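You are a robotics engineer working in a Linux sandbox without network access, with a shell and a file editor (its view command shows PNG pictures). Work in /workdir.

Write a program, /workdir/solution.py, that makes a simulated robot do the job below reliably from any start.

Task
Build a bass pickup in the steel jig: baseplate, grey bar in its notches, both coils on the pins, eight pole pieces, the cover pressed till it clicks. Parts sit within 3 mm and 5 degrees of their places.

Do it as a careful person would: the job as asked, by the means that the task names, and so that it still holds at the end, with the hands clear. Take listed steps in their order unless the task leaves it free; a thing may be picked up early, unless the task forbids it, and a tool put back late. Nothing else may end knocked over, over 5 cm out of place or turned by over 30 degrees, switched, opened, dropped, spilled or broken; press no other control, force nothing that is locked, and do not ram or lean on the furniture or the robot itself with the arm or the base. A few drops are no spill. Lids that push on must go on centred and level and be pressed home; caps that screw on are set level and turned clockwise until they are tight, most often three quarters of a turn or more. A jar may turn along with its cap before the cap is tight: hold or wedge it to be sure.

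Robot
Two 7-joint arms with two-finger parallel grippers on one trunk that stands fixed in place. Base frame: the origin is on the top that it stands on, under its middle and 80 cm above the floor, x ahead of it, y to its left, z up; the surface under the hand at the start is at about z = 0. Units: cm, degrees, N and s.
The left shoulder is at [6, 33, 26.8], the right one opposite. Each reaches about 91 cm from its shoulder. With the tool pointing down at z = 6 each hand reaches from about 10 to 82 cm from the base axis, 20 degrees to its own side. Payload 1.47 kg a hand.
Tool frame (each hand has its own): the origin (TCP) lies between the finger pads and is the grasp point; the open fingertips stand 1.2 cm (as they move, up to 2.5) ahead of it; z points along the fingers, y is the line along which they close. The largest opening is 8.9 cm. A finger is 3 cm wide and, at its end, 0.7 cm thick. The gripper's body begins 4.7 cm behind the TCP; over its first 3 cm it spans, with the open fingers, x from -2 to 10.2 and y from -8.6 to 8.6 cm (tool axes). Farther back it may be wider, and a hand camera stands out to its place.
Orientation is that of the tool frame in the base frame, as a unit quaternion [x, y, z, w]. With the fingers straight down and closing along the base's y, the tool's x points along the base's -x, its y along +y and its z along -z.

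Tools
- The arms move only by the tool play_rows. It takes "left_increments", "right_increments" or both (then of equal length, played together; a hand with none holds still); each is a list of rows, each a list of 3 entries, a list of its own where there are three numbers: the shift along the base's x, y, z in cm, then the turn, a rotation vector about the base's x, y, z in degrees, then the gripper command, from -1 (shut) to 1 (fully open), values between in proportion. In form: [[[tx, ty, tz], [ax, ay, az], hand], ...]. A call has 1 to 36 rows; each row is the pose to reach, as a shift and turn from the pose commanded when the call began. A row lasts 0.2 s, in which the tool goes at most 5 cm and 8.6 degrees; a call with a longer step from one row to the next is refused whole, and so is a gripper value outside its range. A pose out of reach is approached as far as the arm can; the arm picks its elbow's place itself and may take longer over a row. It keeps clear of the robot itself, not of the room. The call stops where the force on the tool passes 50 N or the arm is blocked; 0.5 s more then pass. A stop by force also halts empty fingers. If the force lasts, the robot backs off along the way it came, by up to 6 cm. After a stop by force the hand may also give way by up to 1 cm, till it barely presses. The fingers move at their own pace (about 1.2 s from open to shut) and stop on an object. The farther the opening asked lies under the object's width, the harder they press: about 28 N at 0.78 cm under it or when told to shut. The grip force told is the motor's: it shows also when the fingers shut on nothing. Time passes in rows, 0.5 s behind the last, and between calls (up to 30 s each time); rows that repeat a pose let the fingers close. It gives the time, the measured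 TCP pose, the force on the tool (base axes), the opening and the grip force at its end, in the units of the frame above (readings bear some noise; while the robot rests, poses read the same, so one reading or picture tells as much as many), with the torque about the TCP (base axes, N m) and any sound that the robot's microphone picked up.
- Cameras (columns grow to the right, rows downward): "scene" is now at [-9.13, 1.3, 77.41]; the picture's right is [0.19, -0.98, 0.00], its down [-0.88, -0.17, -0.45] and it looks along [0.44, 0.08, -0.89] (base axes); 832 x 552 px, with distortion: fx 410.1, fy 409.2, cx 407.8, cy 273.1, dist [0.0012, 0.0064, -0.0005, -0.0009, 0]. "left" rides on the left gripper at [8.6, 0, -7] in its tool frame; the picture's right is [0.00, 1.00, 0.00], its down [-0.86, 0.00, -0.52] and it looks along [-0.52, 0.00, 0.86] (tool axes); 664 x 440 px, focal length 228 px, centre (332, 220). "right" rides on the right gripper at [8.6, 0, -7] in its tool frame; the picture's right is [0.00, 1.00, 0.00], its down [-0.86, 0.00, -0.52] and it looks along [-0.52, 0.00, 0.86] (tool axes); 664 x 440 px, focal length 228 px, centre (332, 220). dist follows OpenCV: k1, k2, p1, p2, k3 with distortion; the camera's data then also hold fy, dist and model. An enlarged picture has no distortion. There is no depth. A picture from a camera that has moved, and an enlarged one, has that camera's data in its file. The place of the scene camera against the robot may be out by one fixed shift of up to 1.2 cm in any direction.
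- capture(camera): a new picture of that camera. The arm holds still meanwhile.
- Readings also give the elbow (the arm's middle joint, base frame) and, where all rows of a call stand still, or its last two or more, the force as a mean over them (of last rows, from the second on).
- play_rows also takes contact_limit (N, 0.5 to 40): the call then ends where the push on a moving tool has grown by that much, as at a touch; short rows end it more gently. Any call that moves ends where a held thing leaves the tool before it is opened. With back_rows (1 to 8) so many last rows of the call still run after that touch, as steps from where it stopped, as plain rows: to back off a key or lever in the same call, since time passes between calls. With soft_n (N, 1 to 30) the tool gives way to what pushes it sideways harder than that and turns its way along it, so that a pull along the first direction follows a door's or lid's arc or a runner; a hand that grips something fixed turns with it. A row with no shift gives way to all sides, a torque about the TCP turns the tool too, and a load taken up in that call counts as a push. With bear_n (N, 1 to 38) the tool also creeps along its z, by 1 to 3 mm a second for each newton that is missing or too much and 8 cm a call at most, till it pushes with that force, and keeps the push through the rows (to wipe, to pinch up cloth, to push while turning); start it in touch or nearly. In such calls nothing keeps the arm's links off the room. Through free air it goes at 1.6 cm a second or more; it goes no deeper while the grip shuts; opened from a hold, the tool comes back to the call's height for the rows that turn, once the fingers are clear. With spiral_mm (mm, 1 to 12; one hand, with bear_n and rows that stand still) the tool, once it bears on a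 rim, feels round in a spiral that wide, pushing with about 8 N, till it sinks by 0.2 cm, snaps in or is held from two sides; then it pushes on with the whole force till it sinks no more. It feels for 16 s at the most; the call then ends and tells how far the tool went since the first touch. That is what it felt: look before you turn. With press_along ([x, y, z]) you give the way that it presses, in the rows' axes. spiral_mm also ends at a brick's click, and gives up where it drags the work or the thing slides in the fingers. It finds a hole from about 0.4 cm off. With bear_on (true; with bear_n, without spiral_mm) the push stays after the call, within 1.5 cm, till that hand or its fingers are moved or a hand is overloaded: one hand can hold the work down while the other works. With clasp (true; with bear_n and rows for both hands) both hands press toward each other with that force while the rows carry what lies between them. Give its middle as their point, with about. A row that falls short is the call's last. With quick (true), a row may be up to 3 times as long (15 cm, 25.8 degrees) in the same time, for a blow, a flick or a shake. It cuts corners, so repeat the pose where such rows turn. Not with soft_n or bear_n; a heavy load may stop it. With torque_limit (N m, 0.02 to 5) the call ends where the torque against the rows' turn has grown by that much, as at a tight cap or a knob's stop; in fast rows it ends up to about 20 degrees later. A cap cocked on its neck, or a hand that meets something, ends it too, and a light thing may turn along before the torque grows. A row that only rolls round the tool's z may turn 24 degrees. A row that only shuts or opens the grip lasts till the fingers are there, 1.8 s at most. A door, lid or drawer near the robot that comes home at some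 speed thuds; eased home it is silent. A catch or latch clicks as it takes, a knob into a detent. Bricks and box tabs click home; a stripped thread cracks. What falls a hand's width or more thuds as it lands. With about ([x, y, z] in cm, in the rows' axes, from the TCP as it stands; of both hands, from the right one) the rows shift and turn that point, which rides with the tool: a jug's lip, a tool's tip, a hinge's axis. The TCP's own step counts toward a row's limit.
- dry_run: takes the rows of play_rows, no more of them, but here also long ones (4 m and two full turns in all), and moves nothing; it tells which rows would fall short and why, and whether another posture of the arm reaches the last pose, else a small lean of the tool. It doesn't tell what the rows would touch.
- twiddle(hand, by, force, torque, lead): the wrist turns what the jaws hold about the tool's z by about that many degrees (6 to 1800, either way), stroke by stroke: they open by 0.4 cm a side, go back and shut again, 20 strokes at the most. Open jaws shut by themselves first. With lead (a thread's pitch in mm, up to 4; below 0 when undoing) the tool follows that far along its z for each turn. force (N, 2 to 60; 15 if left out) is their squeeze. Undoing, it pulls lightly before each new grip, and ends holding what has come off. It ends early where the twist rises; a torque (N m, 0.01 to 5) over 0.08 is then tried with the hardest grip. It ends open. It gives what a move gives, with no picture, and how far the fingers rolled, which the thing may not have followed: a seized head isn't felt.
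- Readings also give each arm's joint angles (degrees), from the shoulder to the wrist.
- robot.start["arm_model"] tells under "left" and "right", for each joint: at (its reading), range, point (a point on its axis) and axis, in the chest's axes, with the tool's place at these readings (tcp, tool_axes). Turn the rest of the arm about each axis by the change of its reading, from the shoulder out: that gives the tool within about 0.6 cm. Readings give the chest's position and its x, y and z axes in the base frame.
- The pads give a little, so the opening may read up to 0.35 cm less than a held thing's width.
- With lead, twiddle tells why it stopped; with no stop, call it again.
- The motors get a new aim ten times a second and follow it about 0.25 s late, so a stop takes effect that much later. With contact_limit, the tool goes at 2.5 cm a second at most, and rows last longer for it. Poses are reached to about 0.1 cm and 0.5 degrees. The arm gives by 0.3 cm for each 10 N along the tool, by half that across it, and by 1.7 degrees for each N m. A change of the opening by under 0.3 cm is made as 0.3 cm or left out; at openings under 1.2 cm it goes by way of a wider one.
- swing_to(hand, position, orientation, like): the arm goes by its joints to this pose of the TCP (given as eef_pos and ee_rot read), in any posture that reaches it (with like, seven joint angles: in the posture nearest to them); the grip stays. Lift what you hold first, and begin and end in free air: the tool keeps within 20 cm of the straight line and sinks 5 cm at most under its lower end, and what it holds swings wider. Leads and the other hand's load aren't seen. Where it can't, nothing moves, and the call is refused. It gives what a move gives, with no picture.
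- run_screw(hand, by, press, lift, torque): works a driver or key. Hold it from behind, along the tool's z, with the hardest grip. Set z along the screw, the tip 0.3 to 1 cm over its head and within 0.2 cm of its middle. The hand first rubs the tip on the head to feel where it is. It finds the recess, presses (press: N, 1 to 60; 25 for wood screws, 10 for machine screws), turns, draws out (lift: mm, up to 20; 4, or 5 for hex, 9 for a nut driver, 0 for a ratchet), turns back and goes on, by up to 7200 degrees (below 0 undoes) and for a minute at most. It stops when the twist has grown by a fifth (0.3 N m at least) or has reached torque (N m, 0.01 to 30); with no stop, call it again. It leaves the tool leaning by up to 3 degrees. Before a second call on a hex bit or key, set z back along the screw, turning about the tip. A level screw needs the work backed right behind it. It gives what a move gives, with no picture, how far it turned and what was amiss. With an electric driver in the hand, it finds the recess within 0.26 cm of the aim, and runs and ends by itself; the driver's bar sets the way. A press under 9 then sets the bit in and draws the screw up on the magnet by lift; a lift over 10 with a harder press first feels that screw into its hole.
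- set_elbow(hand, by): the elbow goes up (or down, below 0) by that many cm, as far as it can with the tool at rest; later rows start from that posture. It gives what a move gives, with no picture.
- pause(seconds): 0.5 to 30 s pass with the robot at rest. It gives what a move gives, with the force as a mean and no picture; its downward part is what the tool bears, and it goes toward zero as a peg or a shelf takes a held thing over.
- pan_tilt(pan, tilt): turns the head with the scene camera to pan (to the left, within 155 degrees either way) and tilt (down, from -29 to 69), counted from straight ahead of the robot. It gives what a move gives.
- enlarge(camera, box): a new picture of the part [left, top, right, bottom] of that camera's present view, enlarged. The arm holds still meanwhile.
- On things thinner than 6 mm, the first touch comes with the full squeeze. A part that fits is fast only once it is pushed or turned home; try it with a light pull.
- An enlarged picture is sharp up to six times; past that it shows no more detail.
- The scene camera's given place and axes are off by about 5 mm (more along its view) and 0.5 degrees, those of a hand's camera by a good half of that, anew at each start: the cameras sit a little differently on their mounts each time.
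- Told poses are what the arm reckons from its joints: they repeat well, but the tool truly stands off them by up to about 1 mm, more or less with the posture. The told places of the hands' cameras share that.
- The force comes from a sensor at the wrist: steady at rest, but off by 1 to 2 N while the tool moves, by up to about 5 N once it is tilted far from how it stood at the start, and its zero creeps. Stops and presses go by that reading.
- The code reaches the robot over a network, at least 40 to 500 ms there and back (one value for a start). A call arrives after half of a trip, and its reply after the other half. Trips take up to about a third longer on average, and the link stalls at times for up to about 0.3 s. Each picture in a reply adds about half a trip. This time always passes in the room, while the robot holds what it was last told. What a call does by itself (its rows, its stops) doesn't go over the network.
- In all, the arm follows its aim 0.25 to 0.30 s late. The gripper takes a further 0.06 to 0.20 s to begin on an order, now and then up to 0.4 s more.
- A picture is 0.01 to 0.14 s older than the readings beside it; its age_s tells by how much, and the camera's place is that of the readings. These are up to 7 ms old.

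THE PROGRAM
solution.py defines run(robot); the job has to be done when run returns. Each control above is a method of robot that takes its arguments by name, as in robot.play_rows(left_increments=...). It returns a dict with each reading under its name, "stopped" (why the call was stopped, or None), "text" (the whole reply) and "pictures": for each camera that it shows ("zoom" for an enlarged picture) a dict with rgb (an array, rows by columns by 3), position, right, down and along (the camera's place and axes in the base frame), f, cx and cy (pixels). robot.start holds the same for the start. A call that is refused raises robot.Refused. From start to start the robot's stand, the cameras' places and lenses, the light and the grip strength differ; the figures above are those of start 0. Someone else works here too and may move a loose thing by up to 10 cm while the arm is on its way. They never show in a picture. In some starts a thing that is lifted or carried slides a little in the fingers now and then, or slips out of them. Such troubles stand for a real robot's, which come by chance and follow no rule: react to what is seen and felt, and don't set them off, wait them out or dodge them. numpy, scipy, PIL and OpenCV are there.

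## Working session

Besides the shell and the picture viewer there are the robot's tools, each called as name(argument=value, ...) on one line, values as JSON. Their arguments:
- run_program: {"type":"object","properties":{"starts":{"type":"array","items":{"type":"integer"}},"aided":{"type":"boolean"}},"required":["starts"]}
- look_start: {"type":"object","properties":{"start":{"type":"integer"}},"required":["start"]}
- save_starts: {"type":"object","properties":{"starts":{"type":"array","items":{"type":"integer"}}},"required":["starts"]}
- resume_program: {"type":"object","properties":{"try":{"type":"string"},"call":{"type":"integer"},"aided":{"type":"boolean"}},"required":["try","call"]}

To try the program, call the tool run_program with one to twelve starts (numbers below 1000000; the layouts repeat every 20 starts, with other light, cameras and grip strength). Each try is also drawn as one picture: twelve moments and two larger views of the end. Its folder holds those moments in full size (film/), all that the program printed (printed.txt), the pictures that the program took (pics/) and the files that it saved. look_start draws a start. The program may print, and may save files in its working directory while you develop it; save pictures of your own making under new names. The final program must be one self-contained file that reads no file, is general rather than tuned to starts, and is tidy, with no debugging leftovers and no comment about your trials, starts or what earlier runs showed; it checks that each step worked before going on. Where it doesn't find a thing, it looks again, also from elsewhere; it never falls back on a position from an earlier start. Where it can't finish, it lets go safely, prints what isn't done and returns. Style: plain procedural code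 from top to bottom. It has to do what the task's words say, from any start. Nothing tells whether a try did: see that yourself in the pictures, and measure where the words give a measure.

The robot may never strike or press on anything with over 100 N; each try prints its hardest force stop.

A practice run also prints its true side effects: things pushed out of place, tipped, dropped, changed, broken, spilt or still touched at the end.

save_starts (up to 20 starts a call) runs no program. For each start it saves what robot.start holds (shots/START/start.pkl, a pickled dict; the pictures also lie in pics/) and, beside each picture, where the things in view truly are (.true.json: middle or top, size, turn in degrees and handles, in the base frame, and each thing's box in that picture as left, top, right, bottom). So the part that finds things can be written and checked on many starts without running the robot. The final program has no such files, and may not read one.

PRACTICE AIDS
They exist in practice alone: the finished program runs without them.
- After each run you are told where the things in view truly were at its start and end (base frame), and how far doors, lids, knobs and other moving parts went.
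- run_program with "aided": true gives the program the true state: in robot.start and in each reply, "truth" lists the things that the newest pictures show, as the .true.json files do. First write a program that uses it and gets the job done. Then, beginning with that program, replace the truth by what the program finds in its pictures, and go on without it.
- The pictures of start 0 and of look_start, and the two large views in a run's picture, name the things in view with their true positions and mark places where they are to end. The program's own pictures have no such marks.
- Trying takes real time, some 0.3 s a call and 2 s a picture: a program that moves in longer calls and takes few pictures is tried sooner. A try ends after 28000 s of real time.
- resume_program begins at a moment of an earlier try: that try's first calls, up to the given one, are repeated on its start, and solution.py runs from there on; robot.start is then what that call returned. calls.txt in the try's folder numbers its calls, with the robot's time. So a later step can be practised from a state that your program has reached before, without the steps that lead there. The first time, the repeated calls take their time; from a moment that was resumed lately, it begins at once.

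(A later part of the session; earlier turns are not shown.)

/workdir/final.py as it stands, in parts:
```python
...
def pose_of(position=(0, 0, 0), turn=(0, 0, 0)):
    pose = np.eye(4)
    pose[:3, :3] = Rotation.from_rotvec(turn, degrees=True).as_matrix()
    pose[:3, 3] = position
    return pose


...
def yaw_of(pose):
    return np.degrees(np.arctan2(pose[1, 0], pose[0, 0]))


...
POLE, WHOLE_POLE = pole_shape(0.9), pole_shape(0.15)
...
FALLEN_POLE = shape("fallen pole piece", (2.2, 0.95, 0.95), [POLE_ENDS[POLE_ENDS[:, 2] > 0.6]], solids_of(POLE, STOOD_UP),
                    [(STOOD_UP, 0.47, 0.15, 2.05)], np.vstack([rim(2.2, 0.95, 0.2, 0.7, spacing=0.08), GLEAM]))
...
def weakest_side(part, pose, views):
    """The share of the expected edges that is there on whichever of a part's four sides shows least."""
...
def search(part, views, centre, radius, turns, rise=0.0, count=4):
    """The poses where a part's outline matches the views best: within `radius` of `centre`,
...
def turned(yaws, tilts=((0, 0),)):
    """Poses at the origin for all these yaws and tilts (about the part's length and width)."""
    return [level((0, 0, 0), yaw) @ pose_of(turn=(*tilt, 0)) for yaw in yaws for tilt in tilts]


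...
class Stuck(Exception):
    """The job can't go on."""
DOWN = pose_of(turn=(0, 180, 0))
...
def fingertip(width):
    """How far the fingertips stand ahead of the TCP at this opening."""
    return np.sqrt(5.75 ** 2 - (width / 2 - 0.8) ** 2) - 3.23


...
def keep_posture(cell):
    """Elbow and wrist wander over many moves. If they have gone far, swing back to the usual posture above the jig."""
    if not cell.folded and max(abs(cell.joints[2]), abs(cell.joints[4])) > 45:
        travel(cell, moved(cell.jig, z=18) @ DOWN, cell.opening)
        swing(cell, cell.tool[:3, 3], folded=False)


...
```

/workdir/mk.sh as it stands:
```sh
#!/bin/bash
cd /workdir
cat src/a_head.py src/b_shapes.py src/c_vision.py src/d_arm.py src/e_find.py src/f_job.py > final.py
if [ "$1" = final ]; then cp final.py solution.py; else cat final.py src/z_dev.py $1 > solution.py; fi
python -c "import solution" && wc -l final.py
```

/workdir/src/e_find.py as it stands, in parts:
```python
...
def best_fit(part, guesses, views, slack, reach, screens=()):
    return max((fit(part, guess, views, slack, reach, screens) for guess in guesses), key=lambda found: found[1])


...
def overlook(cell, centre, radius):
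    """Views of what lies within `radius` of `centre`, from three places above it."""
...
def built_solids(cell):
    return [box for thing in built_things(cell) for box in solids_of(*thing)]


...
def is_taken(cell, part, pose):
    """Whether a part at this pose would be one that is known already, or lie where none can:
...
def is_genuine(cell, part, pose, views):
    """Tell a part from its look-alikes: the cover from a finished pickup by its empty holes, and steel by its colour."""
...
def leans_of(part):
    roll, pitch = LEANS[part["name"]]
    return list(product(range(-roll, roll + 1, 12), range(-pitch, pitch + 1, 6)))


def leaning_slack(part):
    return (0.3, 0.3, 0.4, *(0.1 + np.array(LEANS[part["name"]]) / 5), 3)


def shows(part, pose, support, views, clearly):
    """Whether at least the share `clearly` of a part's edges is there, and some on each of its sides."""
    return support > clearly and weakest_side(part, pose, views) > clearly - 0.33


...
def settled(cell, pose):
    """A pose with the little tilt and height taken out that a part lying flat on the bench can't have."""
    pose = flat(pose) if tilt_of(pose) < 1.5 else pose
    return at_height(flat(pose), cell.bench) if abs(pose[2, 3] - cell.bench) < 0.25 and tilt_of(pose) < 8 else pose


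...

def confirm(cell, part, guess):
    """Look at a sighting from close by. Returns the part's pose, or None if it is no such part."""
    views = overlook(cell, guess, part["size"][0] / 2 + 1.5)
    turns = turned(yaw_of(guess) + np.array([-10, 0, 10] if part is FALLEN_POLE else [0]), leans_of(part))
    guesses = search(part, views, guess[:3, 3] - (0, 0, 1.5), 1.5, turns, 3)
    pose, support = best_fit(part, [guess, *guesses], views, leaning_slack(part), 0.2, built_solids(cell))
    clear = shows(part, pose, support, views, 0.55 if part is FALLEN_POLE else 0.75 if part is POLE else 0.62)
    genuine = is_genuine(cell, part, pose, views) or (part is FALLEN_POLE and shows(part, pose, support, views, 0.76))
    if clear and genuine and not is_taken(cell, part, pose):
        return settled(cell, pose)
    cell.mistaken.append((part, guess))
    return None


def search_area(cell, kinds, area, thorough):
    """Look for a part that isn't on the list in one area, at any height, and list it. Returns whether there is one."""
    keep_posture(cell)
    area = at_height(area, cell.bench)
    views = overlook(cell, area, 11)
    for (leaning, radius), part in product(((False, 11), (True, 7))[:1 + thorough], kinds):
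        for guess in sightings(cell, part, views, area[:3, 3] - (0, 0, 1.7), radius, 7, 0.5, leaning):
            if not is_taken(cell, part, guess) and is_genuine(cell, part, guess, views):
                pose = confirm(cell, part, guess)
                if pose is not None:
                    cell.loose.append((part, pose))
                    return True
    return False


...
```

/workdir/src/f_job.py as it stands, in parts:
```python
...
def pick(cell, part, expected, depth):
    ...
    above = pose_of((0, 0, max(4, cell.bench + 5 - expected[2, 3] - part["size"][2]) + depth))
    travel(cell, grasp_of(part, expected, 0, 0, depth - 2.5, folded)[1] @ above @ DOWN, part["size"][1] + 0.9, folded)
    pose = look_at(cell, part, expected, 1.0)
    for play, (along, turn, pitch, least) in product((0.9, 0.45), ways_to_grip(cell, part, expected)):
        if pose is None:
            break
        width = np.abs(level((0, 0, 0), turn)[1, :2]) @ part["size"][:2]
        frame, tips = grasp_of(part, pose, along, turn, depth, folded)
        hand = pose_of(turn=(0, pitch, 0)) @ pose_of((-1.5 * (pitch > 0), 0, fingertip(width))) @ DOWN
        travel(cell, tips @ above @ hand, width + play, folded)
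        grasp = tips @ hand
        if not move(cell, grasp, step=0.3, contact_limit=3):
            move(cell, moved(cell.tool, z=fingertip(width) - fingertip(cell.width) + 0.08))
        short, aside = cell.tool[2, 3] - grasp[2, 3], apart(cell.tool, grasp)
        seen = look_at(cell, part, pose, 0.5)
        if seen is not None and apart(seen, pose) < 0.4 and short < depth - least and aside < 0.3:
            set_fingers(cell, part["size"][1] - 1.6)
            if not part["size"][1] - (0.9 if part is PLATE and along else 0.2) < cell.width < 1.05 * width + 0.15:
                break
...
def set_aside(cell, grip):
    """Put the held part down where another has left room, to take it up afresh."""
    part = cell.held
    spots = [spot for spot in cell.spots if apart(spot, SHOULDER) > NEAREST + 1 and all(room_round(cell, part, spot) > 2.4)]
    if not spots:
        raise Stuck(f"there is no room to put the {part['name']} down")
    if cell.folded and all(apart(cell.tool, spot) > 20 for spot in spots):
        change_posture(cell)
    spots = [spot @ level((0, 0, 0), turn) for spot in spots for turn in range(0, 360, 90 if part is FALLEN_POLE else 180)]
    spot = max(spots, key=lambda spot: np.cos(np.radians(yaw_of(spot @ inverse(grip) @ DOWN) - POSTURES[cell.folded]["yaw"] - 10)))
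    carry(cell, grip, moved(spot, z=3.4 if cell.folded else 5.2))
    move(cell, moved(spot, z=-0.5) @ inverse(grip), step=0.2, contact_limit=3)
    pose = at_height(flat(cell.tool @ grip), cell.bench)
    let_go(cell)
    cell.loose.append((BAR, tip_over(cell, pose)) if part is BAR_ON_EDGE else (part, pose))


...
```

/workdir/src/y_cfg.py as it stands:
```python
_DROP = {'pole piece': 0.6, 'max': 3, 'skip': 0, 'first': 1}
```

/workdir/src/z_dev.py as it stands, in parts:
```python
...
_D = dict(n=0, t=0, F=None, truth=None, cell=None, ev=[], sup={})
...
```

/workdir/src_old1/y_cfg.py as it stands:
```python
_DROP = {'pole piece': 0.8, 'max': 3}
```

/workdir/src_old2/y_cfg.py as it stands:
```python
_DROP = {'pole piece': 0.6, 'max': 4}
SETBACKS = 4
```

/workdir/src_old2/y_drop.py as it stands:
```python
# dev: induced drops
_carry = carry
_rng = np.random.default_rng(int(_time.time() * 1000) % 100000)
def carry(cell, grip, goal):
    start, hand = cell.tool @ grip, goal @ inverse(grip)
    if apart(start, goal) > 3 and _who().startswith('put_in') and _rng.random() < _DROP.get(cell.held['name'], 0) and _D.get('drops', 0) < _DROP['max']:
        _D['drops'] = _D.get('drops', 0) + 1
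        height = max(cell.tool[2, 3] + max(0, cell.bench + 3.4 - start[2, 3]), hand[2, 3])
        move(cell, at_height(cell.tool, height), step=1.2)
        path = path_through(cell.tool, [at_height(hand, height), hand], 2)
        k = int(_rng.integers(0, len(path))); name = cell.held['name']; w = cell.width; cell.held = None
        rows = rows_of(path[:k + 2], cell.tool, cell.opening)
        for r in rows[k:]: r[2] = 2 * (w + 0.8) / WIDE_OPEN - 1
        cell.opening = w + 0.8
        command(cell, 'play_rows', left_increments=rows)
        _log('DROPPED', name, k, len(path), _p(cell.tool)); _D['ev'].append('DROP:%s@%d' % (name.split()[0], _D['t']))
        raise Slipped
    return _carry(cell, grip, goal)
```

```bash
cd /workdir; python - <<'E'
def sub(f,a,b):
    s=open(f).read(); assert s.count(a)==1,(f,a,s.count(a)); open(f,'w').write(s.replace(a,b))
s=open('src/e_find.py').read()
i=s.index('def confirm('); j=s.index('def search_area(')
s=s[:i]+'''def confirm(cell, part, guess):
    """Look at a sighting from close by. Returns the part's pose, or None if it is no such part."""
    views = overlook(cell, guess, part["size"][0] / 2 + 1.5)
    turns = turned(yaw_of(guess) + np.array([-10, 0, 10] if part is FALLEN_POLE else [0]), leans_of(part))
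    guesses = [guess @ pose_of(turn=(0, tip, 0)) for tip in (0, -15, 15, -30, 30)]
    guesses += search(part, views, guess[:3, 3] - (0, 0, 1.5), 1.5, turns, 3)
    pose, support = best_fit(part, guesses, views, leaning_slack(part), 0.2, built_solids(cell))
    genuine = is_genuine(cell, part, pose, views)
    if part is FALLEN_POLE:    # where it leans it doesn't gleam, so its edges have to be plainer
        found = support > (0.55 if genuine else 0.76) and weakest_side(part, pose, views) > 0.42
    else:
        found = genuine and shows(part, pose, support, views, 0.75 if part is POLE else 0.62)
    if found and not is_taken(cell, part, pose):
        return settled(cell, pose)
    cell.mistaken.append((part, guess))
    return None


'''+s[j:]
open('src/e_find.py','w').write(s)
sub('src/f_job.py','''        hand = pose_of(turn=(0, pitch, 0)) @ pose_of((-1.5 * (pitch > 0), 0, fingertip(width))) @ DOWN
''','''        hand = pose_of(turn=(0, pitch, 0)) @ pose_of((-1.5 * (pitch > 0), 0, fingertip(width))) @ DOWN
        keep_posture(cell)
''')
sub('src/f_job.py','''        raise Stuck(f"there is no room to put the {part['name']} down")
''','''        raise Stuck(f"there is no room to put the {part['name']} down")
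    keep_posture(cell)
''')
E
grep -n "pitch\|35" src/f_job.py | head; grep -n "t35\.\|t34\.\|t36\." runs/037_start36/log.txt | cut -c1-170 | head -30
```

```text
13:STEPS = [step_of("baseplate", PLATE, (0, 0, 0), 1.76, 0.35, 0.5),
18:         step_of("cover", COVER, (0, 0, 0.4), 1.7, 1.85, 0.35)]
37:    turned and pitched by how much, and the least depth at which it holds. Pitched, the fingers' corners grip."""
41:                *product((1.1, -1.1), square, [0], [0.5]), *product((0.15, 0.65, -0.35), square, [35], [0.7])]
64:    for play, (along, turn, pitch, least) in product((0.9, 0.45), ways_to_grip(cell, part, expected)):
69:        hand = pose_of(turn=(0, pitch, 0)) @ pose_of((-1.5 * (pitch > 0), 0, fingertip(width))) @ DOWN
331:403    . travel<pick  (23.33 -10.64 9.60 y90.1 t35.1) w 2.2 F [1.0, 0.5, -0.3]   [-11, 20, 75, 153, 7, -9, -40]
332:407    . pick<fit_part  (23.18 -10.69 4.55 y89.2 t35.0) w 2.2 F [0.7, 0.7, 0.4]   [8, 28, 55, 152, 8, -19, -45]
335:410    . set_fingers<pick  (23.15 -10.68 4.55 y89.2 t35.0) w 0.95 F [0.4, 0.3, 0.3]   [8, 28, 55, 152, 8, -19, -45]
336:411    . carry<carry  (23.17 -10.68 9.83 y89.1 t35.0) w 0.95 F [0.7, 0.3, 0.1]   [-12, 19, 76, 153, 5, -9, -38]
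337:416    . carry<carry  (31.55 11.33 9.67 y100.5 t35.0) w 0.92 F [0.2, -0.4, 0.0]   [-91, 49, 92, 168, -66, 16, -16]
338:422    . set_aside<fit_part  (31.66 11.37 4.55 y100.5 t35.0) w 0.92 F [0.3, 0.0, 1.2] 28 force on the tool changed  [-60, 27, 60, 164, -75, -12, -8]
339:424    . set_fingers<let_go  (31.64 11.37 4.56 y100.5 t35.0) w 1.8 F [-0.3, 0.1, 1.2]   [-60, 27, 60, 164, -75, -12, -8]
340:426    . let_go<set_aside  (31.61 11.40 11.57 y100.7 t34.9) w 1.84 F [0.3, -0.3, 0.0]   [-37, 1, 42, 153, -113, -36, 46]
```

```bash
cd /workdir; for f in runs/0[123]*/printed.txt; do echo "$f $(tail -1 $f | cut -c1-200)"; done | grep -E "lost|slip" | cut -c6-230
```

```text
018_start4/printed.txt t 499.1 real 753 pics 63 bar:hops2 coil 2:hops16FAIL coil 2:hops16FAIL lost:coil@306 coil 2:hops2 pole piece 2:hops2 pole piece 3:hops3 pole piece 4:hops3
019_start4/printed.txt t 406.1 real 456 pics 69 lost:bar@141 lost:bar@173 bar:spiral first coil:spiral lost:coil@254
020_start13/printed.txt t 208.4 real 235 pics 47 lost:bar@113 lost:bar@168 lost:bar@191
020_start4/printed.txt t 131.7 real 146 pics 27 lost:bar@115
020_start8/printed.txt t 184.8 real 181 pics 33 lost:bar@137 lost:bar@165
021_start13/printed.txt t 495.7 real 914 pics 85 second coil:spiral slip@390 lost:pole piece@393 pole8:spiral cover:spiral
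021_start8/printed.txt t 620.2 real 1074 pics 90 lost:baseplate@105 first coil:spiral slip@274 lost:coil@279 cover:spiral
022_start0/printed.txt t 731.6 real 602 pics 65 DROP:pole@278 lost:pole piece@284 lost:pole piece@341 pole2:FAIL pole2:FAIL lost:pole piece@402 DROP:pole@443 lost:pole piece@450 lost:pole piece@501 DROP:pole@538 lost:pole p
023_start0/printed.txt t 1297.6 real 1366 pics 187 DROP:pole@307 lost:pole piece@310 lost:pole piece@395 lost:pole piece@478 lost:pole piece@560 lost:pole piece@641 lost:pole piece@722 lost:pole piece@803 lost:pole piece@88
024_start0/printed.txt t 1430.9 real 1229 pics 186 lost:pole piece@489 lost:pole piece@574 lost:pole piece@659 lost:pole piece@745 lost:pole piece@830 lost:pole piece@916 lost:pole piece@1002 lost:pole piece@1088 lost:pole 
025_start0/printed.txt t 1179.3 real 977 pics 117 DROP:pole@539 lost:pole piece@542 DROP:pole@578 lost:pole piece@584 lost:pole piece@770 lost:pole piece@973
026_start0/printed.txt t 1312.3 real 967 pics 93 lost:pole piece@622 DROP:pole@696 lost:pole piece@699 pole3:FAIL pole3:FAIL lost:pole piece@777 pole3:spiral DROP:pole@967 lost:pole piece@973 DROP:pole@1018 lost:pole piece@
027_start20/printed.txt t 588.0 real 1041 pics 88 slip@111 lost:baseplate@115 pole4:spiral cover:spiral
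027_start26/printed.txt t 2070.9 real 4498 pics 319 first coil:spiral slip@239 lost:coil@247 slip@304 lost:coil@310 second coil:FAIL slip@476 lost:pole piece@483 slip@990 lost:pole piece@998 slip@1069 lost:pole piece@1073 po
028_start0/printed.txt t 749.2 real 1260 pics 112 first coil:spiral slip@234 lost:coil@239 slip@283 lost:coil@287 lost:coil@329 pole3:spiral pole6:spiral slip@665 lost:cover@670 cover:spiral
028_start26/printed.txt t 561.7 real 993 pics 88 slip@389 lost:pole piece@394 pole6:spiral
029_start27/printed.txt t 795.1 real 1278 pics 99 DROP:bar@169 lost:bar@174
029_start29/printed.txt t 1314.9 real 2018 pics 173 DROP:bar@179 lost:bar@185 DROP:bar@691 DROP:coil@717 lost:coil@723 DROP:coil@838 lost:coil@841 DROP:coil@925 lost:coil@928 second coil:spiral cover:spiral
029_start30/printed.txt t 949.7 real 1570 pics 127 DROP:bar@177 lost:bar@183 lost:bar@190
033_start27/printed.txt t 156.9 real 112 pics 14 DROP:baseplate@89 lost:baseplate@95 DROP:baseplate@151
034_start27/printed.txt t 440.6 real 552 pics 44 DROP:baseplate@88 lost:baseplate@90 DROP:baseplate@172 lost:baseplate@174 DROP:baseplate@259 lost:baseplate@261 DROP:baseplate@349 lost:baseplate@355 DROP:baseplate@438
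036_start31/printed.txt t 690.1 real 1101 pics 99 slip@109 lost:baseplate@113 pole8:spiral DROP:cover@577 lost:cover@582 DROP:cover@670
036_start32/printed.txt t 1035.7 real 1683 pics 147 slip@125 lost:baseplate@135 bar:spiral slip@320 lost:coil@325 second coil:spiral slip@468 lost:pole piece@473 pole4:spiral DROP:cover@734 lost:cover@740 slip@803 lost:cover
036_start34/printed.txt t 2795.9 real 4488 pics 432 DROP:cover@513 lost:cover@516 DROP:cover@577 lost:cover@583 lost:cover@650 lost:cover@1163 lost:cover@1652 lost:cover@2151 DROP:cover@2683 lost:cover@2688
037_start33/printed.txt t 2293.9 real 3387 pics 519 DROP:pole@238 DROP:pole@257 lost:pole piece@263 DROP:pole@373 lost:pole piece@382 DROP:pole@1242 lost:pole piece@1244 pole5:spiral
037_start35/printed.txt t 4055.7 real 5439 pics 858 DROP:pole@284 lost:pole piece@292 DROP:pole@1500 lost:pole piece@1507 lost:pole piece@1576 DROP:pole@1698 lost:pole piece@1709 DROP:pole@1791 lost:pole piece@1794 pole5:spi
037_start36/printed.txt t 458.2 real 650 pics 71 DROP:pole@271 lost:pole piece@277 lost:pole piece@331
037_start37/printed.txt t 829.5 real 1273 pics 133 lost:baseplate@92 first coil:spiral DROP:pole@321 lost:pole piece@326 DROP:pole@394 lost:pole piece@396 DROP:pole@503 lost:pole piece@505 DROP:pole@545 lost:pole piece@548
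038_start38/printed.txt t 425.8 real 559 pics 65 DROP:pole@236 lost:pole piece@242
038_start39/printed.txt t 997.0 real 1537 pics 151 DROP:pole@239 lost:pole piece@245 DROP:pole@286 lost:pole piece@293 DROP:pole@670 lost:pole piece@677
038_start40/printed.txt t 724.4 real 1028 pics 110 DROP:pole@302 lost:pole piece@310 DROP:pole@394 lost:pole piece@401 DROP:pole@475 lost:pole piece@483
038_start41/printed.txt t 3399.9 real 6298 pics 876 slip@87 lost:baseplate@91 DROP:pole@333 lost:pole piece@339 DROP:pole@375 lost:pole piece@381 DROP:pole@452 lost:pole piece@459 pole5:spiral lost:pole piece@1574 lost:pole 
```

```bash
cd /workdir; cat > src/y_press.py <<'E'
# dev: a first press that is too weak
_move = move
def move(cell, *goals, step=4.5, **feel):
    if feel.get('contact_limit') == 30 and not _D.get('weakened'):
        _D['weakened'] = 1; feel['contact_limit'] = 7; _D['ev'].append('WEAK')
    return _move(cell, *goals, step=step, **feel)
E
echo "_DROP = {'pole piece': 0.5, 'max': 2, 'skip': 1, 'first': 1}" > src/y_cfg.py; ./mk.sh "src/y_drop.py src/y_cfg.py src/y_press.py"
```

```text
1085 final.py
```

run_program(starts=[42,43,44,45])

```text
start 42: the program ran to its end; ended at 680 s after 348 calls; force stops 0; side effects: none; picture: runs/039_start42/film.png
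truly, at the start (base frame, cm): brass baseplate middle [34.7, 36.5, 2.5], turned -90.0 degrees; grey bar middle [20.8, 36.5, 2.6], turned -90.0 degrees; copper coil middle [26.7, 36.5, 2.2], turned -90.0 degrees; copper coil middle [31.7, 26.0, 2.2], turned 0.0 degrees; pole piece middle [20.7, 1.0, 2.7], turned -90.0 degrees; pole piece middle [20.7, -3.2, 2.7], turned -90.0 degrees; pole piece middle [20.7, -7.4, 2.7], turned -90.0 degrees; pole piece middle [20.7, -11.6, 2.7], turned -90.0 degrees; pole piece middle [24.9, 1.0, 2.7], turned -90.0 degrees; pole piece middle [24.9, -3.2, 2.7], turned -90.0 degrees; pole piece middle [24.9, -7.4, 2.7], turned -90.0 degrees; pole piece middle [24.9, -11.6, 2.7], turned -90.0 degrees; black pickup cover middle [33.0, 0.0, 2.7], turned 0.0 degrees; black neck bolt middle [45.0, 39.0, 4.0], turned -98.0 degrees; steel threaded insert middle [42.5, 0.0, 1.0], turned -70.0 degrees; brass threaded insert middle [45.5, 8.5, 1.0], turned -70.0 degrees
truly, at the end (base frame, cm): brass baseplate middle [28.3, 13.3, 4.3], turned -90.0 degrees; grey bar middle [28.3, 13.3, 4.1], turned -90.0 degrees; copper coil middle [27.0, 13.3, 5.0], turned -90.0 degrees; copper coil middle [29.6, 13.3, 5.0], turned -90.0 degrees; pole piece middle [27.0, 10.5, 4.9], turned -89.0 degrees; pole piece middle [27.0, 14.3, 4.9], turned 53.0 degrees; pole piece middle [29.5, 14.3, 4.9], turned -90.0 degrees; pole piece middle [27.0, 16.1, 4.9], turned -89.0 degrees; pole piece middle [29.5, 10.5, 4.9], turned -90.0 degrees; pole piece middle [29.5, 12.4, 4.9], turned -90.0 degrees; pole piece middle [27.0, 12.4, 4.9], turned -88.0 degrees; pole piece middle [29.6, 16.2, 4.9], turned -91.0 degrees; black pickup cover middle [28.3, 13.3,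 4.9], turned -90.0 degrees; steel pickup jig middle [28.3, 13.4, 2.7], turned -90.0 degrees; pickup assembly board middle [28.3, 13.4, 2.3], turned -90.0 degrees; cardboard sheet middle [33.8, 12.9, 0.2], turned -89.0 degrees
truly, parts that move: drill quill slides from 0 (shut) to 60 (open) mm: 48.6 at the start, 48.6 to 48.6 on the way, 48.6 at the end; left bench drawer slides from 0 (shut) to 340 (open) mm: 0 at the start, 0 to 0 on the way, 0 at the end; right bench drawer slides from 0 (shut) to 340 (open) mm: 0 at the start, 0 to 0 on the way, 0 at the end
The pickup is built and its cover has clicked.
t 679.6 real 1269 pics 103 DROP:pole@347 lost:pole piece@353 DROP:pole@425 lost:pole piece@432 WEAK

start 43: the program ran to its end; ended at 681 s after 349 calls; force stops 0; side effects: none; picture: runs/039_start43/film.png
truly, at the start (base frame, cm): brass baseplate middle [34.7, 21.5, 2.5], turned -90.0 degrees; grey bar middle [20.8, 21.5, 2.6], turned -90.0 degrees; copper coil middle [26.7, 21.5, 2.2], turned -90.0 degrees; copper coil middle [31.7, 11.0, 2.2], turned 0.0 degrees; pole piece middle [20.7, -14.0, 2.7], turned -90.0 degrees; pole piece middle [20.7, -18.2, 2.7], turned -90.0 degrees; pole piece middle [20.7, -22.4, 2.7], turned -90.0 degrees; pole piece middle [20.7, -26.6, 2.7], turned -90.0 degrees; pole piece middle [24.9, -14.0, 2.7], turned -90.0 degrees; pole piece middle [24.9, -18.2, 2.7], turned -90.0 degrees; pole piece middle [24.9, -22.4, 2.7], turned -90.0 degrees; pole piece middle [24.9, -26.6, 2.7], turned -90.0 degrees; black pickup cover middle [33.0, -15.0, 2.7], turned 0.0 degrees; pencil middle [47.5, 7.0, 0.8], turned -82.0 degrees; black neck bolt middle [45.0, 24.0, 4.0], turned -98.0 degrees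; mahogany trial block middle [45.0, 24.0, 1.8], turned -98.0 degrees
truly, at the end (base frame, cm): brass baseplate middle [28.3, -1.7, 4.3], turned -90.0 degrees; copper coil middle [27.1, -1.7, 5.0], turned -90.0 degrees; copper coil middle [29.6, -1.7, 5.0], turned -90.0 degrees; pole piece middle [27.1, -4.6, 4.9], turned -93.0 degrees; pole piece middle [27.0, -2.7, 4.9], turned -95.0 degrees; pole piece middle [27.0, -0.8, 4.9], turned -90.0 degrees; pole piece middle [27.1, 1.1, 4.9], turned -92.0 degrees; pole piece middle [29.6, -4.6, 4.9], turned -90.0 degrees; pole piece middle [29.6, -2.7, 4.9], turned -90.0 degrees; pole piece middle [29.6, -0.8, 4.9], turned -90.0 degrees; pole piece middle [29.6, 1.1, 4.9], turned -92.0 degrees; black pickup cover middle [28.3, -1.7, 4.9], turned -90.0 degrees; steel pickup jig middle [28.3, -1.7, 2.7], turned -90.0 degrees; pickup assembly board middle [28.3, -1.7, 2.3], turned -90.0 degrees; cardboard sheet middle [33.8, -2.1, 0.2], turned -89.0 degrees; brass threaded insert middle [45.5, -6.6, 1.0], turned -70.0 degrees
truly, parts that move: left bench drawer slides from 0 (shut) to 340 (open) mm: 0 at the start, 0 to 0 on the way, 0 at the end; right bench drawer slides from 0 (shut) to 340 (open) mm: 0 at the start, 0 to 0 on the way, 0 at the end
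The pickup is built and its cover has clicked.
t 680.8 real 1228 pics 107 lost:coil@214 DROP:pole@283 lost:pole piece@290 DROP:pole@357 lost:pole piece@364 pole4:spiral WEAK

start 44: the program ran to its end; ended at 852 s after 396 calls; force stops 0; side effects: none; picture: runs/039_start44/film.png
truly, at the start (base frame, cm): brass baseplate middle [34.7, 31.5, 2.5], turned -90.0 degrees; grey bar middle [20.8, 31.5, 2.6], turned -90.0 degrees; copper coil middle [26.7, 31.5, 2.2], turned -90.0 degrees; copper coil middle [31.7, 21.0, 2.2], turned 0.0 degrees; pole piece middle [20.7, -4.0, 2.7], turned -90.0 degrees; pole piece middle [20.7, -8.2, 2.7], turned -90.0 degrees; pole piece middle [20.7, -12.4, 2.7], turned -90.0 degrees; pole piece middle [20.7, -16.6, 2.7], turned -90.0 degrees; pole piece middle [24.9, -4.0, 2.7], turned -90.0 degrees; pole piece middle [24.9, -8.2, 2.7], turned -90.0 degrees; pole piece middle [24.9, -12.4, 2.7], turned -90.0 degrees; pole piece middle [24.9, -16.6, 2.7], turned -90.0 degrees; black pickup cover middle [33.0, -5.0, 2.7], turned 0.0 degrees; steel threaded insert middle [42.5, -5.0, 1.0], turned -70.0 degrees; black neck bolt middle [45.0, 34.0, 4.0], turned -98.0 degrees; brass threaded insert middle [45.5, 3.5, 1.0], turned -70.0 degrees
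truly, at the end (base frame, cm): brass baseplate middle [28.4, 8.2, 4.3], turned -90.0 degrees; grey bar middle [28.4, 8.2, 4.1], turned -90.0 degrees; copper coil middle [27.1, 8.2, 5.0], turned -90.0 degrees; copper coil middle [29.6, 8.2, 5.0], turned -90.0 degrees; pole piece middle [27.1, 5.4, 4.9], turned -91.0 degrees; pole piece middle [27.1, 7.3, 4.9], turned -90.0 degrees; pole piece middle [27.1, 9.2, 4.9], turned -89.0 degrees; pole piece middle [27.1, 11.1, 4.9], turned -89.0 degrees; pole piece middle [29.6, 5.4, 4.9], turned -87.0 degrees; pole piece middle [29.6, 7.3, 4.9], turned 13.0 degrees; pole piece middle [29.6, 9.2, 4.9], turned 112.0 degrees; pole piece middle [29.6, 11.1, 4.9], turned -91.0 degrees; black pickup cover middle [28.4, 8.2, 4.9], turned -90.0 degrees; steel pickup jig middle [28.3, 8.3, 2.7], turned -90.0 degrees; pickup assembly board middle [28.3, 8.3, 2.3], turned -90.0 degrees; cardboard sheet middle [33.9, 7.9, 0.2], turned -89.0 degrees
truly, parts that move: left bench drawer slides from 0 (shut) to 340 (open) mm: 0 at the start, 0 to 0 on the way, 0 at the end; right bench drawer slides from 0 (shut) to 340 (open) mm: 0 at the start, 0 to 0 on the way, 0 at the end
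The pickup is built and its cover has clicked.
t 852.0 real 1534 pics 110 second coil:spiral DROP:pole@353 lost:pole piece@360 DROP:pole@507 lost:pole piece@511 WEAK

start 45: the program ran to its end; ended at 530 s after 305 calls; force stops 0; side effects: none; picture: runs/039_start45/film.png
truly, at the start (base frame, cm): brass baseplate middle [34.7, 26.5, 2.5], turned -90.0 degrees; grey bar middle [20.8, 26.5, 2.6], turned -90.0 degrees; copper coil middle [26.7, 26.5, 2.2], turned -90.0 degrees; copper coil middle [31.7, 16.0, 2.2], turned 0.0 degrees; pole piece middle [20.7, -9.0, 2.7], turned -90.0 degrees; pole piece middle [20.7, -13.2, 2.7], turned -90.0 degrees; pole piece middle [20.7, -17.4, 2.7], turned -90.0 degrees; pole piece middle [20.7, -21.6, 2.7], turned -90.0 degrees; pole piece middle [24.9, -9.0, 2.7], turned -90.0 degrees; pole piece middle [24.9, -13.2, 2.7], turned -90.0 degrees; pole piece middle [24.9, -17.4, 2.7], turned -90.0 degrees; pole piece middle [24.9, -21.6, 2.7], turned -90.0 degrees; black pickup cover middle [33.0, -10.0, 2.7], turned 0.0 degrees; black neck bolt middle [45.0, 29.0, 4.0], turned -98.0 degrees; mahogany trial block middle [45.0, 29.0, 1.8], turned -98.0 degrees; pencil middle [47.5, 12.0, 0.8], turned -82.0 degrees
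truly, at the end (base frame, cm): brass baseplate middle [28.5, 3.2, 4.3], turned -90.0 degrees; copper coil middle [27.2, 3.2, 5.0], turned -90.0 degrees; copper coil middle [29.7, 3.1, 5.0], turned -90.0 degrees; pole piece middle [27.2, 0.3, 4.9], turned -91.0 degrees; pole piece middle [27.2, 2.2, 4.9], turned -88.0 degrees; pole piece middle [27.2, 4.1, 4.9], turned -88.0 degrees; pole piece middle [27.2, 6.0, 4.9], turned -90.0 degrees; pole piece middle [29.7, 0.3, 4.9], turned -93.0 degrees; pole piece middle [29.7, 2.2, 4.9], turned -91.0 degrees; pole piece middle [29.7, 4.1, 4.9], turned -90.0 degrees; pole piece middle [29.7, 6.0, 4.9], turned -86.0 degrees; black pickup cover middle [28.5, 3.2, 4.9], turned -90.0 degrees; steel pickup jig middle [28.4, 3.2, 2.7], turned -90.0 degrees; pickup assembly board middle [28.4, 3.3, 2.3], turned -90.0 degrees; cardboard sheet middle [33.9, 2.9, 0.2], turned -89.0 degrees; brass threaded insert middle [45.6, -1.6, 1.0], turned -70.0 degrees
truly, parts that move: left bench drawer slides from 0 (shut) to 340 (open) mm: 0 at the start, 0 to 0 on the way, 0 at the end; right bench drawer slides from 0 (shut) to 340 (open) mm: 0 at the start, 0 to 0 on the way, 0 at the end
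The pickup is built and its cover has clicked.
t 530.1 real 1084 pics 89 slip@88 first coil:spiral second coil:spiral DROP:pole@235 lost:pole piece@240 DROP:pole@297 pole6:spiral pole7:spiral WEAK
```

```bash
cd /workdir; for s in 44 45; do grep -E "fit inspect<build jig|LOWER|SLIPPED|DROPPED" runs/039_start$s/log.txt | cut -c1-110; echo; done; tail -42 runs/039_start45/log.txt | cut -c1-150
```

```text
112 LOWER baseplate True off [0.01 0.03 0.31] 
120   fit inspect<build jig 0.90 (28.15 8.44 1.60 y90.1 t0.0) d [-0.   -0.02  0.  ] [-0. -0.  0.]
182 LOWER bar True off [ 0.04 -0.   -0.02] 
190   fit inspect<build jig 0.89 (28.17 8.43 1.62 y90.0 t0.0) d [ 0.02 -0.    0.02] [ 0. -0. -0.]
218 LOWER first coil True off [ 0.01 -0.01  0.05] 
225   fit inspect<build jig 0.92 (28.18 8.43 1.61 y90.0 t0.0) d [ 0.01 -0.    0.01] [-0. -0. -0.]
260 LOWER second coil True off [0.01 0.06 0.47] SPIRAL from [ 0.06 -0.04  0.78]
268   fit inspect<build jig 0.92 (28.21 8.38 1.61 y90.2 t0.0) d [ 0.03 -0.06  0.01] [-0.  -0.   0.1]
294 LOWER pole piece 1 True off [ 0.03 -0.04  0.64] 
302   fit inspect<build jig 0.91 (28.21 8.36 1.61 y90.1 t0.0) d [ 0.   -0.01  0.01] [-0. -0. -0.]
327 LOWER pole piece 2 True off [0.06 0.03 0.64] 
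334   fit inspect<build jig 0.88 (28.22 8.37 1.61 y90.1 t0.0) d [0.01 0.01 0.01] [-0.  0.  0.]
353 DROPPED pole piece 8 10 (29.57 7.50 10.82 y-89.9 t0.4)
360   fit inspect<build jig 0.91 (28.21 8.35 1.62 y90.1 t0.0) d [-0.01 -0.02  0.01] [-0.  0. -0.]
446 LOWER pole piece 3 True off [ 0.03 -0.07  0.78] 
456   fit inspect<build jig 0.90 (28.22 8.35 1.61 y90.1 t0.0) d [ 0.01 -0.    0.01] [-0. -0. -0.]
482 LOWER pole piece 4 True off [-0.03 -0.02  0.59] 
490   fit inspect<build jig 0.90 (28.21 8.33 1.61 y90.1 t0.0) d [-0.01 -0.02  0.01] [-0.  0. -0.]
508 DROPPED pole piece 4 13 (27.20 -1.59 10.80 y-90.2 t0.3)
679 LOWER pole piece 5 True off [0.01 0.03 0.83] 
689   fit inspect<build jig 0.93 (28.24 8.33 1.61 y90.1 t0.0) d [0.04 0.   0.01] [-0. -0.  0.]
717 LOWER pole piece 6 True off [0.05 0.01 0.6 ] 
724   fit inspect<build jig 0.93 (28.22 8.33 1.62 y90.1 t0.0) d [-0.02 -0.    0.01] [-0.  0.  0.]
752 LOWER pole piece 7 True off [-0.02 -0.03  0.65] 
760   fit inspect<build jig 0.93 (28.22 8.31 1.61 y90.1 t0.0) d [-0.01 -0.01  0.01] [-0. -0.  0.]
788 LOWER pole piece 8 True off [ 0.02 -0.04  0.63] 
795   fit inspect<build jig 0.93 (28.22 8.32 1.61 y90.1 t0.0) d [0.01 0.01 0.01] [-0. -0. -0.]
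826 LOWER cover True off [ 0.03 -0.02  0.08] 
836   fit inspect<build jig 0.85 (28.23 8.29 1.61 y90.1 t0.0) d [ 0.   -0.03  0.01] [ 0. -0. -0.]

88 SLIPPED lower_into<lower_into (27.74 3.24 6.20 y-90.2 t0.1)
95   fit inspect<build jig 0.85 (28.27 3.33 1.62 y90.1 t0.0) d [ 0.18 -0.04 -0.  ] [ 0. -0.  0.]
145 LOWER bar True off [ 0.03 -0.03 -0.01] 
151   fit inspect<build jig 0.91 (28.26 3.29 1.63 y90.1 t0.0) d [-0.01 -0.03  0.01] [ 0. -0. -0.]
175 LOWER first coil True off [-0.    0.19  0.02] SPIRAL from [ 0.04 -0.05  0.81]
180   fit inspect<build jig 0.80 (28.24 3.28 1.63 y90.2 t0.0) d [-0.02 -0.01  0.01] [ 0. -0.  0.]
217 LOWER second coil True off [-0.    0.12  0.39] SPIRAL from [0.06 0.01 0.71]
222   fit inspect<build jig 0.87 (28.19 3.31 1.63 y89.8 t0.0) d [-0.05  0.03  0.01] [-0.  -0.  -0.3]
236 DROPPED pole piece 5 7 (29.50 0.55 10.84 y-90.5 t0.3)
241   fit inspect<build jig 0.84 (28.23 3.29 1.63 y89.9 t0.0) d [ 0.04 -0.02  0.01] [0.  0.  0.1]
278 LOWER pole piece 1 True off [-0.05  0.01  0.49] 
283   fit inspect<build jig 0.82 (28.24 3.33 1.63 y89.7 t0.0) d [0.02 0.04 0.  ] [ 0.   0.  -0.2]
297 DROPPED pole piece 5 7 (26.94 0.44 10.84 y-91.0 t0.3)
303   fit inspect<build jig 0.88 (28.20 3.32 1.63 y90.0 t0.0) d [-0.04 -0.02  0.  ] [-0.   0.   0.3]
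324 LOWER pole piece 3 True off [-0.01 -0.05  0.48] 
328   fit inspect<build jig 0.86 (28.21 3.27 1.63 y90.0 t0.0) d [ 0.01 -0.05  0.01] [0. 0. 0.]
349 LOWER pole piece 4 True off [ 0.05 -0.02  0.5 ] 
354   fit inspect<build jig 0.86 (28.20 3.25 1.63 y90.0 t0.0) d [-0.   -0.02  0.01] [-0.   0.  -0.1]
376 LOWER pole piece 5 True off [ 0.04 -0.03  0.57] 
381   fit inspect<build jig 0.86 (28.19 3.28 1.63 y90.1 t0.0) d [-0.02  0.03  0.01] [-0.   0.   0.1]
418 LOWER pole piece 6 True off [0.09 0.01 0.4 ] SPIRAL from [ 0.02 -0.01  1.82]
424   fit inspect<build jig 0.83 (28.18 3.17 1.63 y90.1 t0.0) d [-0.01 -0.11  0.01] [-0. -0.  0.]
448 LOWER pole piece 7 True off [ 0.02 -0.22  1.05] SPIRAL from [-0.    0.03  2.09]
453   fit inspect<build jig 0.84 (28.21 3.12 1.63 y90.1 t0.0) d [ 0.03 -0.04  0.01] [-0.  0. -0.]
476 LOWER pole piece 8 True off [ 0.03 -0.04  0.56] 
481   fit inspect<build jig 0.78 (28.22 3.11 1.63 y90.4 t0.0) d [ 0.01 -0.02  0.01] [0.  0.  0.3]
506 LOWER cover True off [ 0.1  -0.02  0.17] 
516   fit inspect<build jig 0.83 (28.23 3.23 1.62 y90.0 t0.0) d [0.01 0.12 0.  ] [-0.  -0.  -0.3]

481   pole 8 1 0.89 [ 0.01  0.02 -0.01] blue 3.22 [139 134 124] [42 40 38]
481   pole 1 1 0.84 [ 0.01 -0.01 -0.02] blue 2.63 [107  99  82] [38 35 31]
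481   pole 2 1 0.89 [ 0.01 -0.01  0.  ] blue 3.20 [131 126 113] [41 39 35]
481   pole 3 1 0.88 [ 0.02 -0.01 -0.  ] blue 2.15 [94 81 66] [36 33 30]
481   pole 4 1 0.92 [ 0. -0. -0.] blue 2.69 [115 110  98] [40 39 36]
481   pole 5 1 0.93 [ 0.01  0.01 -0.01] blue 3.06 [130 121 107] [40 36 35]
481   pole 6 1 0.94 [0.   0.03 0.01] blue 3.19 [139 134 122] [42 41 38]
481   pole 7 1 0.88 [-0.03  0.    0.  ] blue 2.81 [125 118 106] [42 40 37]
481 CHOSE cover (32.91 -10.03 1.62 y0.0 t0.0)
486    . travel<pick  (32.89 -10.06 10.34 y-179.8 t0.4) w 6.52 F [0.0, -0.1, -0.4]   [16, 23, 45, 117, -21, 49, 73]
486 PIC 85 look_at<pick
486   best look_at<pick cover 0.90 (33.18 -10.05 1.61 y0.0 t0.0) d [ 0.27 -0.02 -0.01] [ 0. -0.  0.]
487    . travel<pick  (33.21 -10.02 9.99 y179.8 t0.3) w 6.52 F [0.0, 0.1, -0.2]   [16, 23, 44, 117, -22, 48, 73]
492    . pick<fit_part  (33.15 -10.08 4.26 y-179.8 t0.5) w 6.52 F [0.6, 0.1, -0.2]   [21, 30, 39, 119, -28, 41, 78]
492 PIC 86 look_at<pick
492   best look_at<pick cover 0.83 (33.23 -10.09 1.59 y-0.0 t0.0) d [ 0.06 -0.03 -0.02] [ 0.  -0.  -0.1]
494    . set_fingers<pick  (33.16 -10.05 4.28 y-179.8 t0.3) w 5.56 F [0.1, -0.2, 0.1]   [20, 30, 39, 118, -28, 41, 77]
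496    . carry<carry  (33.18 -10.12 9.70 y-179.9 t0.2) w 5.56 F [0.1, 0.3, -0.5]   [17, 23, 43, 117, -21, 48, 73]
499    . carry<carry  (28.17 3.32 9.69 y89.8 t0.2) w 5.56 F [0.2, -0.2, -0.5]   [-8, -12, 62, 147, 18, 40, -50]
499 PIC 87 measure_grip<put_in
499   best measure_grip<put_in cover 0.89 (28.13 3.20 6.92 y90.0 t0.4) d [-0.03 -0.04 -0.08] [ 0.1 -0.5  0.2]
501    . lower_into<lower_into  (28.18 3.31 8.78 y89.9 t0.7) w 5.56 F [0.6, -0.1, -0.2]   [-10, -10, 64, 148, 15, 38, -48]
506    . lower_into<lower_into  (28.34 3.30 6.81 y90.0 t0.7) w 5.56 F [-0.2, 1.0, 1.5] 24 force on the tool changed  [-14, -3, 67, 148, 6, 33, -42]
506 LOWER cover True off [ 0.1  -0.02  0.17] 
507    . put_in<fit_part  (28.35 3.24 6.79 y90.0 t0.7) w 5.56 F [-0.2, 1.1, 2.3] 4 force on the tool changed   [-14, -2, 68, 148, 5, 33, -41]
509    . set_fingers<let_go  (28.25 3.34 6.82 y90.0 t0.8) w 6.44 F [0.3, -0.3, -0.3]   [-14, -3, 67, 148, 6, 33, -42]
510    . let_go<put_in  (28.34 3.27 11.66 y89.8 t0.4) w 6.44 F [0.5, -0.3, 0.2]   [-6, -16, 59, 146, 20, 45, -52]
511    . travel<keep_posture  (28.13 3.22 19.54 y90.2 t0.4) w 6.44 F [0.4, 0.1, -0.2]   [-2, -27, 51, 138, 23, 62, -56]
513    . swing<keep_posture swing_to (28.13 3.21 19.49 y89.8 t0.3) w 6.44 F [0.3, -0.2, -0.3]   [37, -17, 15, 140, 6, 57, -42]
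514    . travel<inspect  (31.78 5.63 11.72 y90.5 t0.4) w 6.44 F [0.3, -0.3, 0.0]   [34, -8, 13, 145, 2, 43, -44]
514 PIC 88 inspect<build
516    . travel<inspect  (24.61 5.59 11.60 y90.5 t0.5) w 6.44 F [0.3, -0.1, -0.2]   [39, -18, 18, 154, 7, 42, -39]
516 PIC 89 inspect<build
516   fit inspect<build jig 0.83 (28.23 3.23 1.62 y90.0 t0.0) d [0.01 0.12 0.  ] [-0.  -0.  -0.3]
516   best inspect<build stack 0.81 (28.22 3.16 3.52 y90.0 t0.0) d [ 0.03 -0.16  0.05] [0.  0.  0.4]
516   fit is_seated<is_seated cover 0.85 (28.20 3.16 4.00 y90.2 t0.4) d [-0.01 -0.    0.07] [0.1 0.4 0.2]
518    . travel<press_cover  (28.28 3.15 9.98 y90.1 t0.2) w 3.92 F [0.1, 0.1, 0.1]   [36, -6, 17, 147, 3, 39, -39]
526    . press_cover<build  (28.39 2.96 8.33 y90.2 t0.2) w 3.84 F [-3.6, 8.0, 29.1]  ['heard: snap'] [36, -3, 18, 148, 2, 36, -38]
528    . set_fingers<let_go  (28.43 2.97 8.42 y90.2 t0.3) w 4.84 F [0.4, -0.2, -0.2]   [36, -3, 18, 147, 1, 36, -38]
529    . let_go<press_cover  (28.13 3.19 10.18 y90.0 t0.1) w 4.84 F [0.2, 0.0, -0.3]   [36, -7, 18, 147, 3, 39, -39]
530    . run<run  (28.14 3.19 23.69 y89.9 t0.1) w 4.84 F [0.4, 0.1, -0.7]   [36, -20, 15, 135, 6, 64, -42]
530 REAL {'pan_': 2, 'capt': 3, 'enla': 83, 'play': 685, 'swin': 21, 'playC': 239} cpu 48
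```

View /workdir/runs/039_start45/film.png

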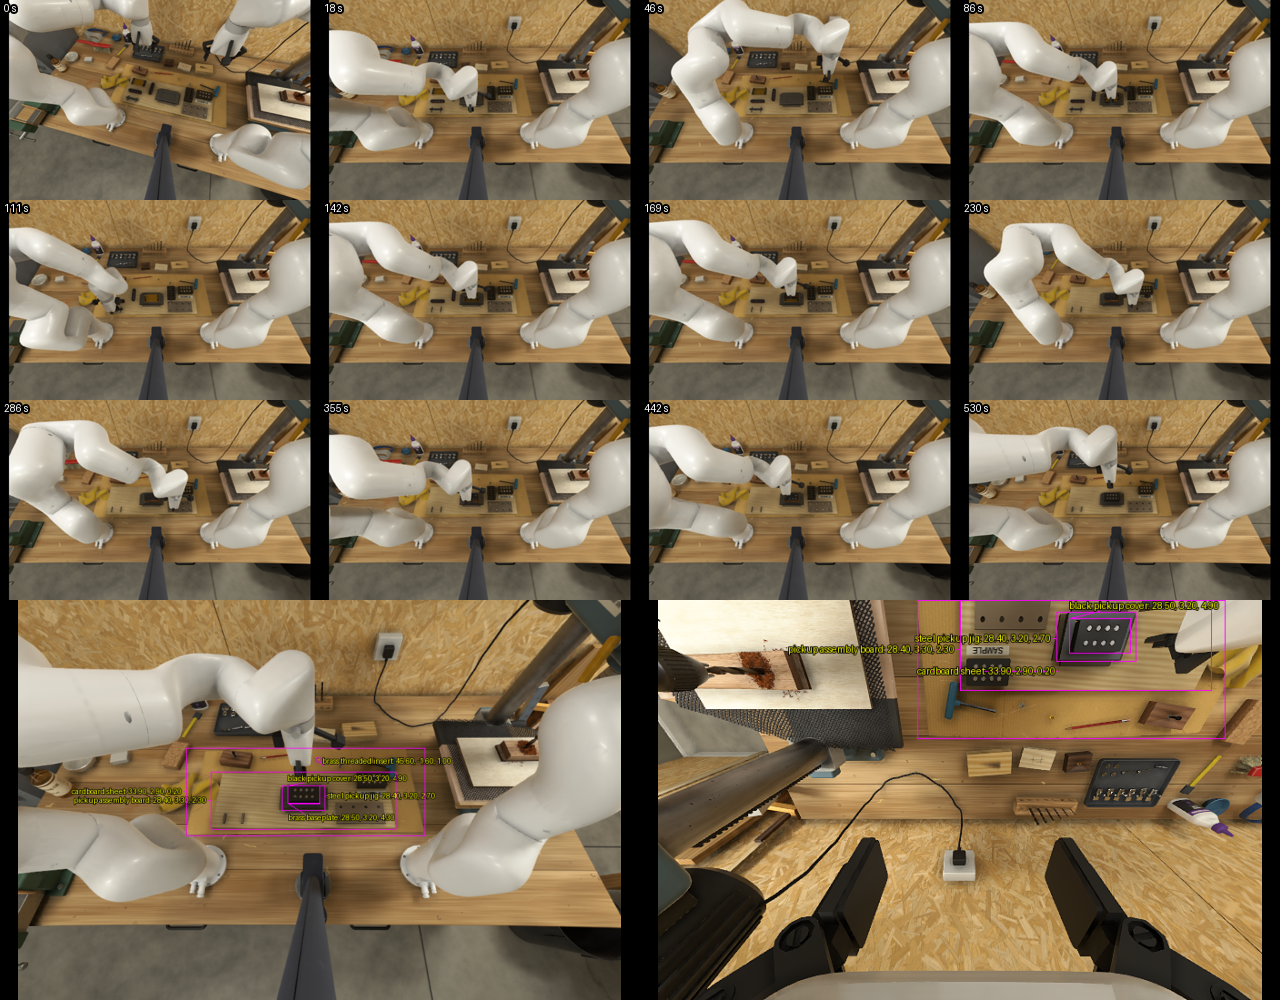

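```bash
cd /workdir; cp -r src src_old3; ./mk.sh final; python -m pyflakes solution.py 2>&1 | head; awk 'length>120 {print FILENAME":"FNR": "length}' src/[a-f]_*.py; python - <<'E'
import ast,re
s=open('/workdir/solution.py').read(); t=ast.parse(s)
for n in t.body:
    names=[n.name] if isinstance(n,(ast.FunctionDef,ast.ClassDef)) else [x.id for tg in getattr(n,'targets',[]) for x in ast.walk(tg) if isinstance(x,ast.Name)]
    for nm in names:
        if len(re.findall(r'\b'+nm+r'\b',s))<2: print('unused',nm)
E
```

```text
1085 final.py
python3.13: No module named pyflakes
src/b_shapes.py:49: 122
src/b_shapes.py:92: 122
src/b_shapes.py:110: 122
src/c_vision.py:71: 121
src/c_vision.py:163: 132
src/c_vision.py:205: 127
src/e_find.py:48: 125
src/e_find.py:102: 124
src/e_find.py:106: 121
src/e_find.py:108: 124
src/e_find.py:115: 133
src/e_find.py:146: 127
src/e_find.py:152: 133
src/e_find.py:153: 123
src/f_job.py:8: 124
src/f_job.py:116: 123
src/f_job.py:134: 124
src/f_job.py:140: 123
src/f_job.py:141: 131
unused run
```

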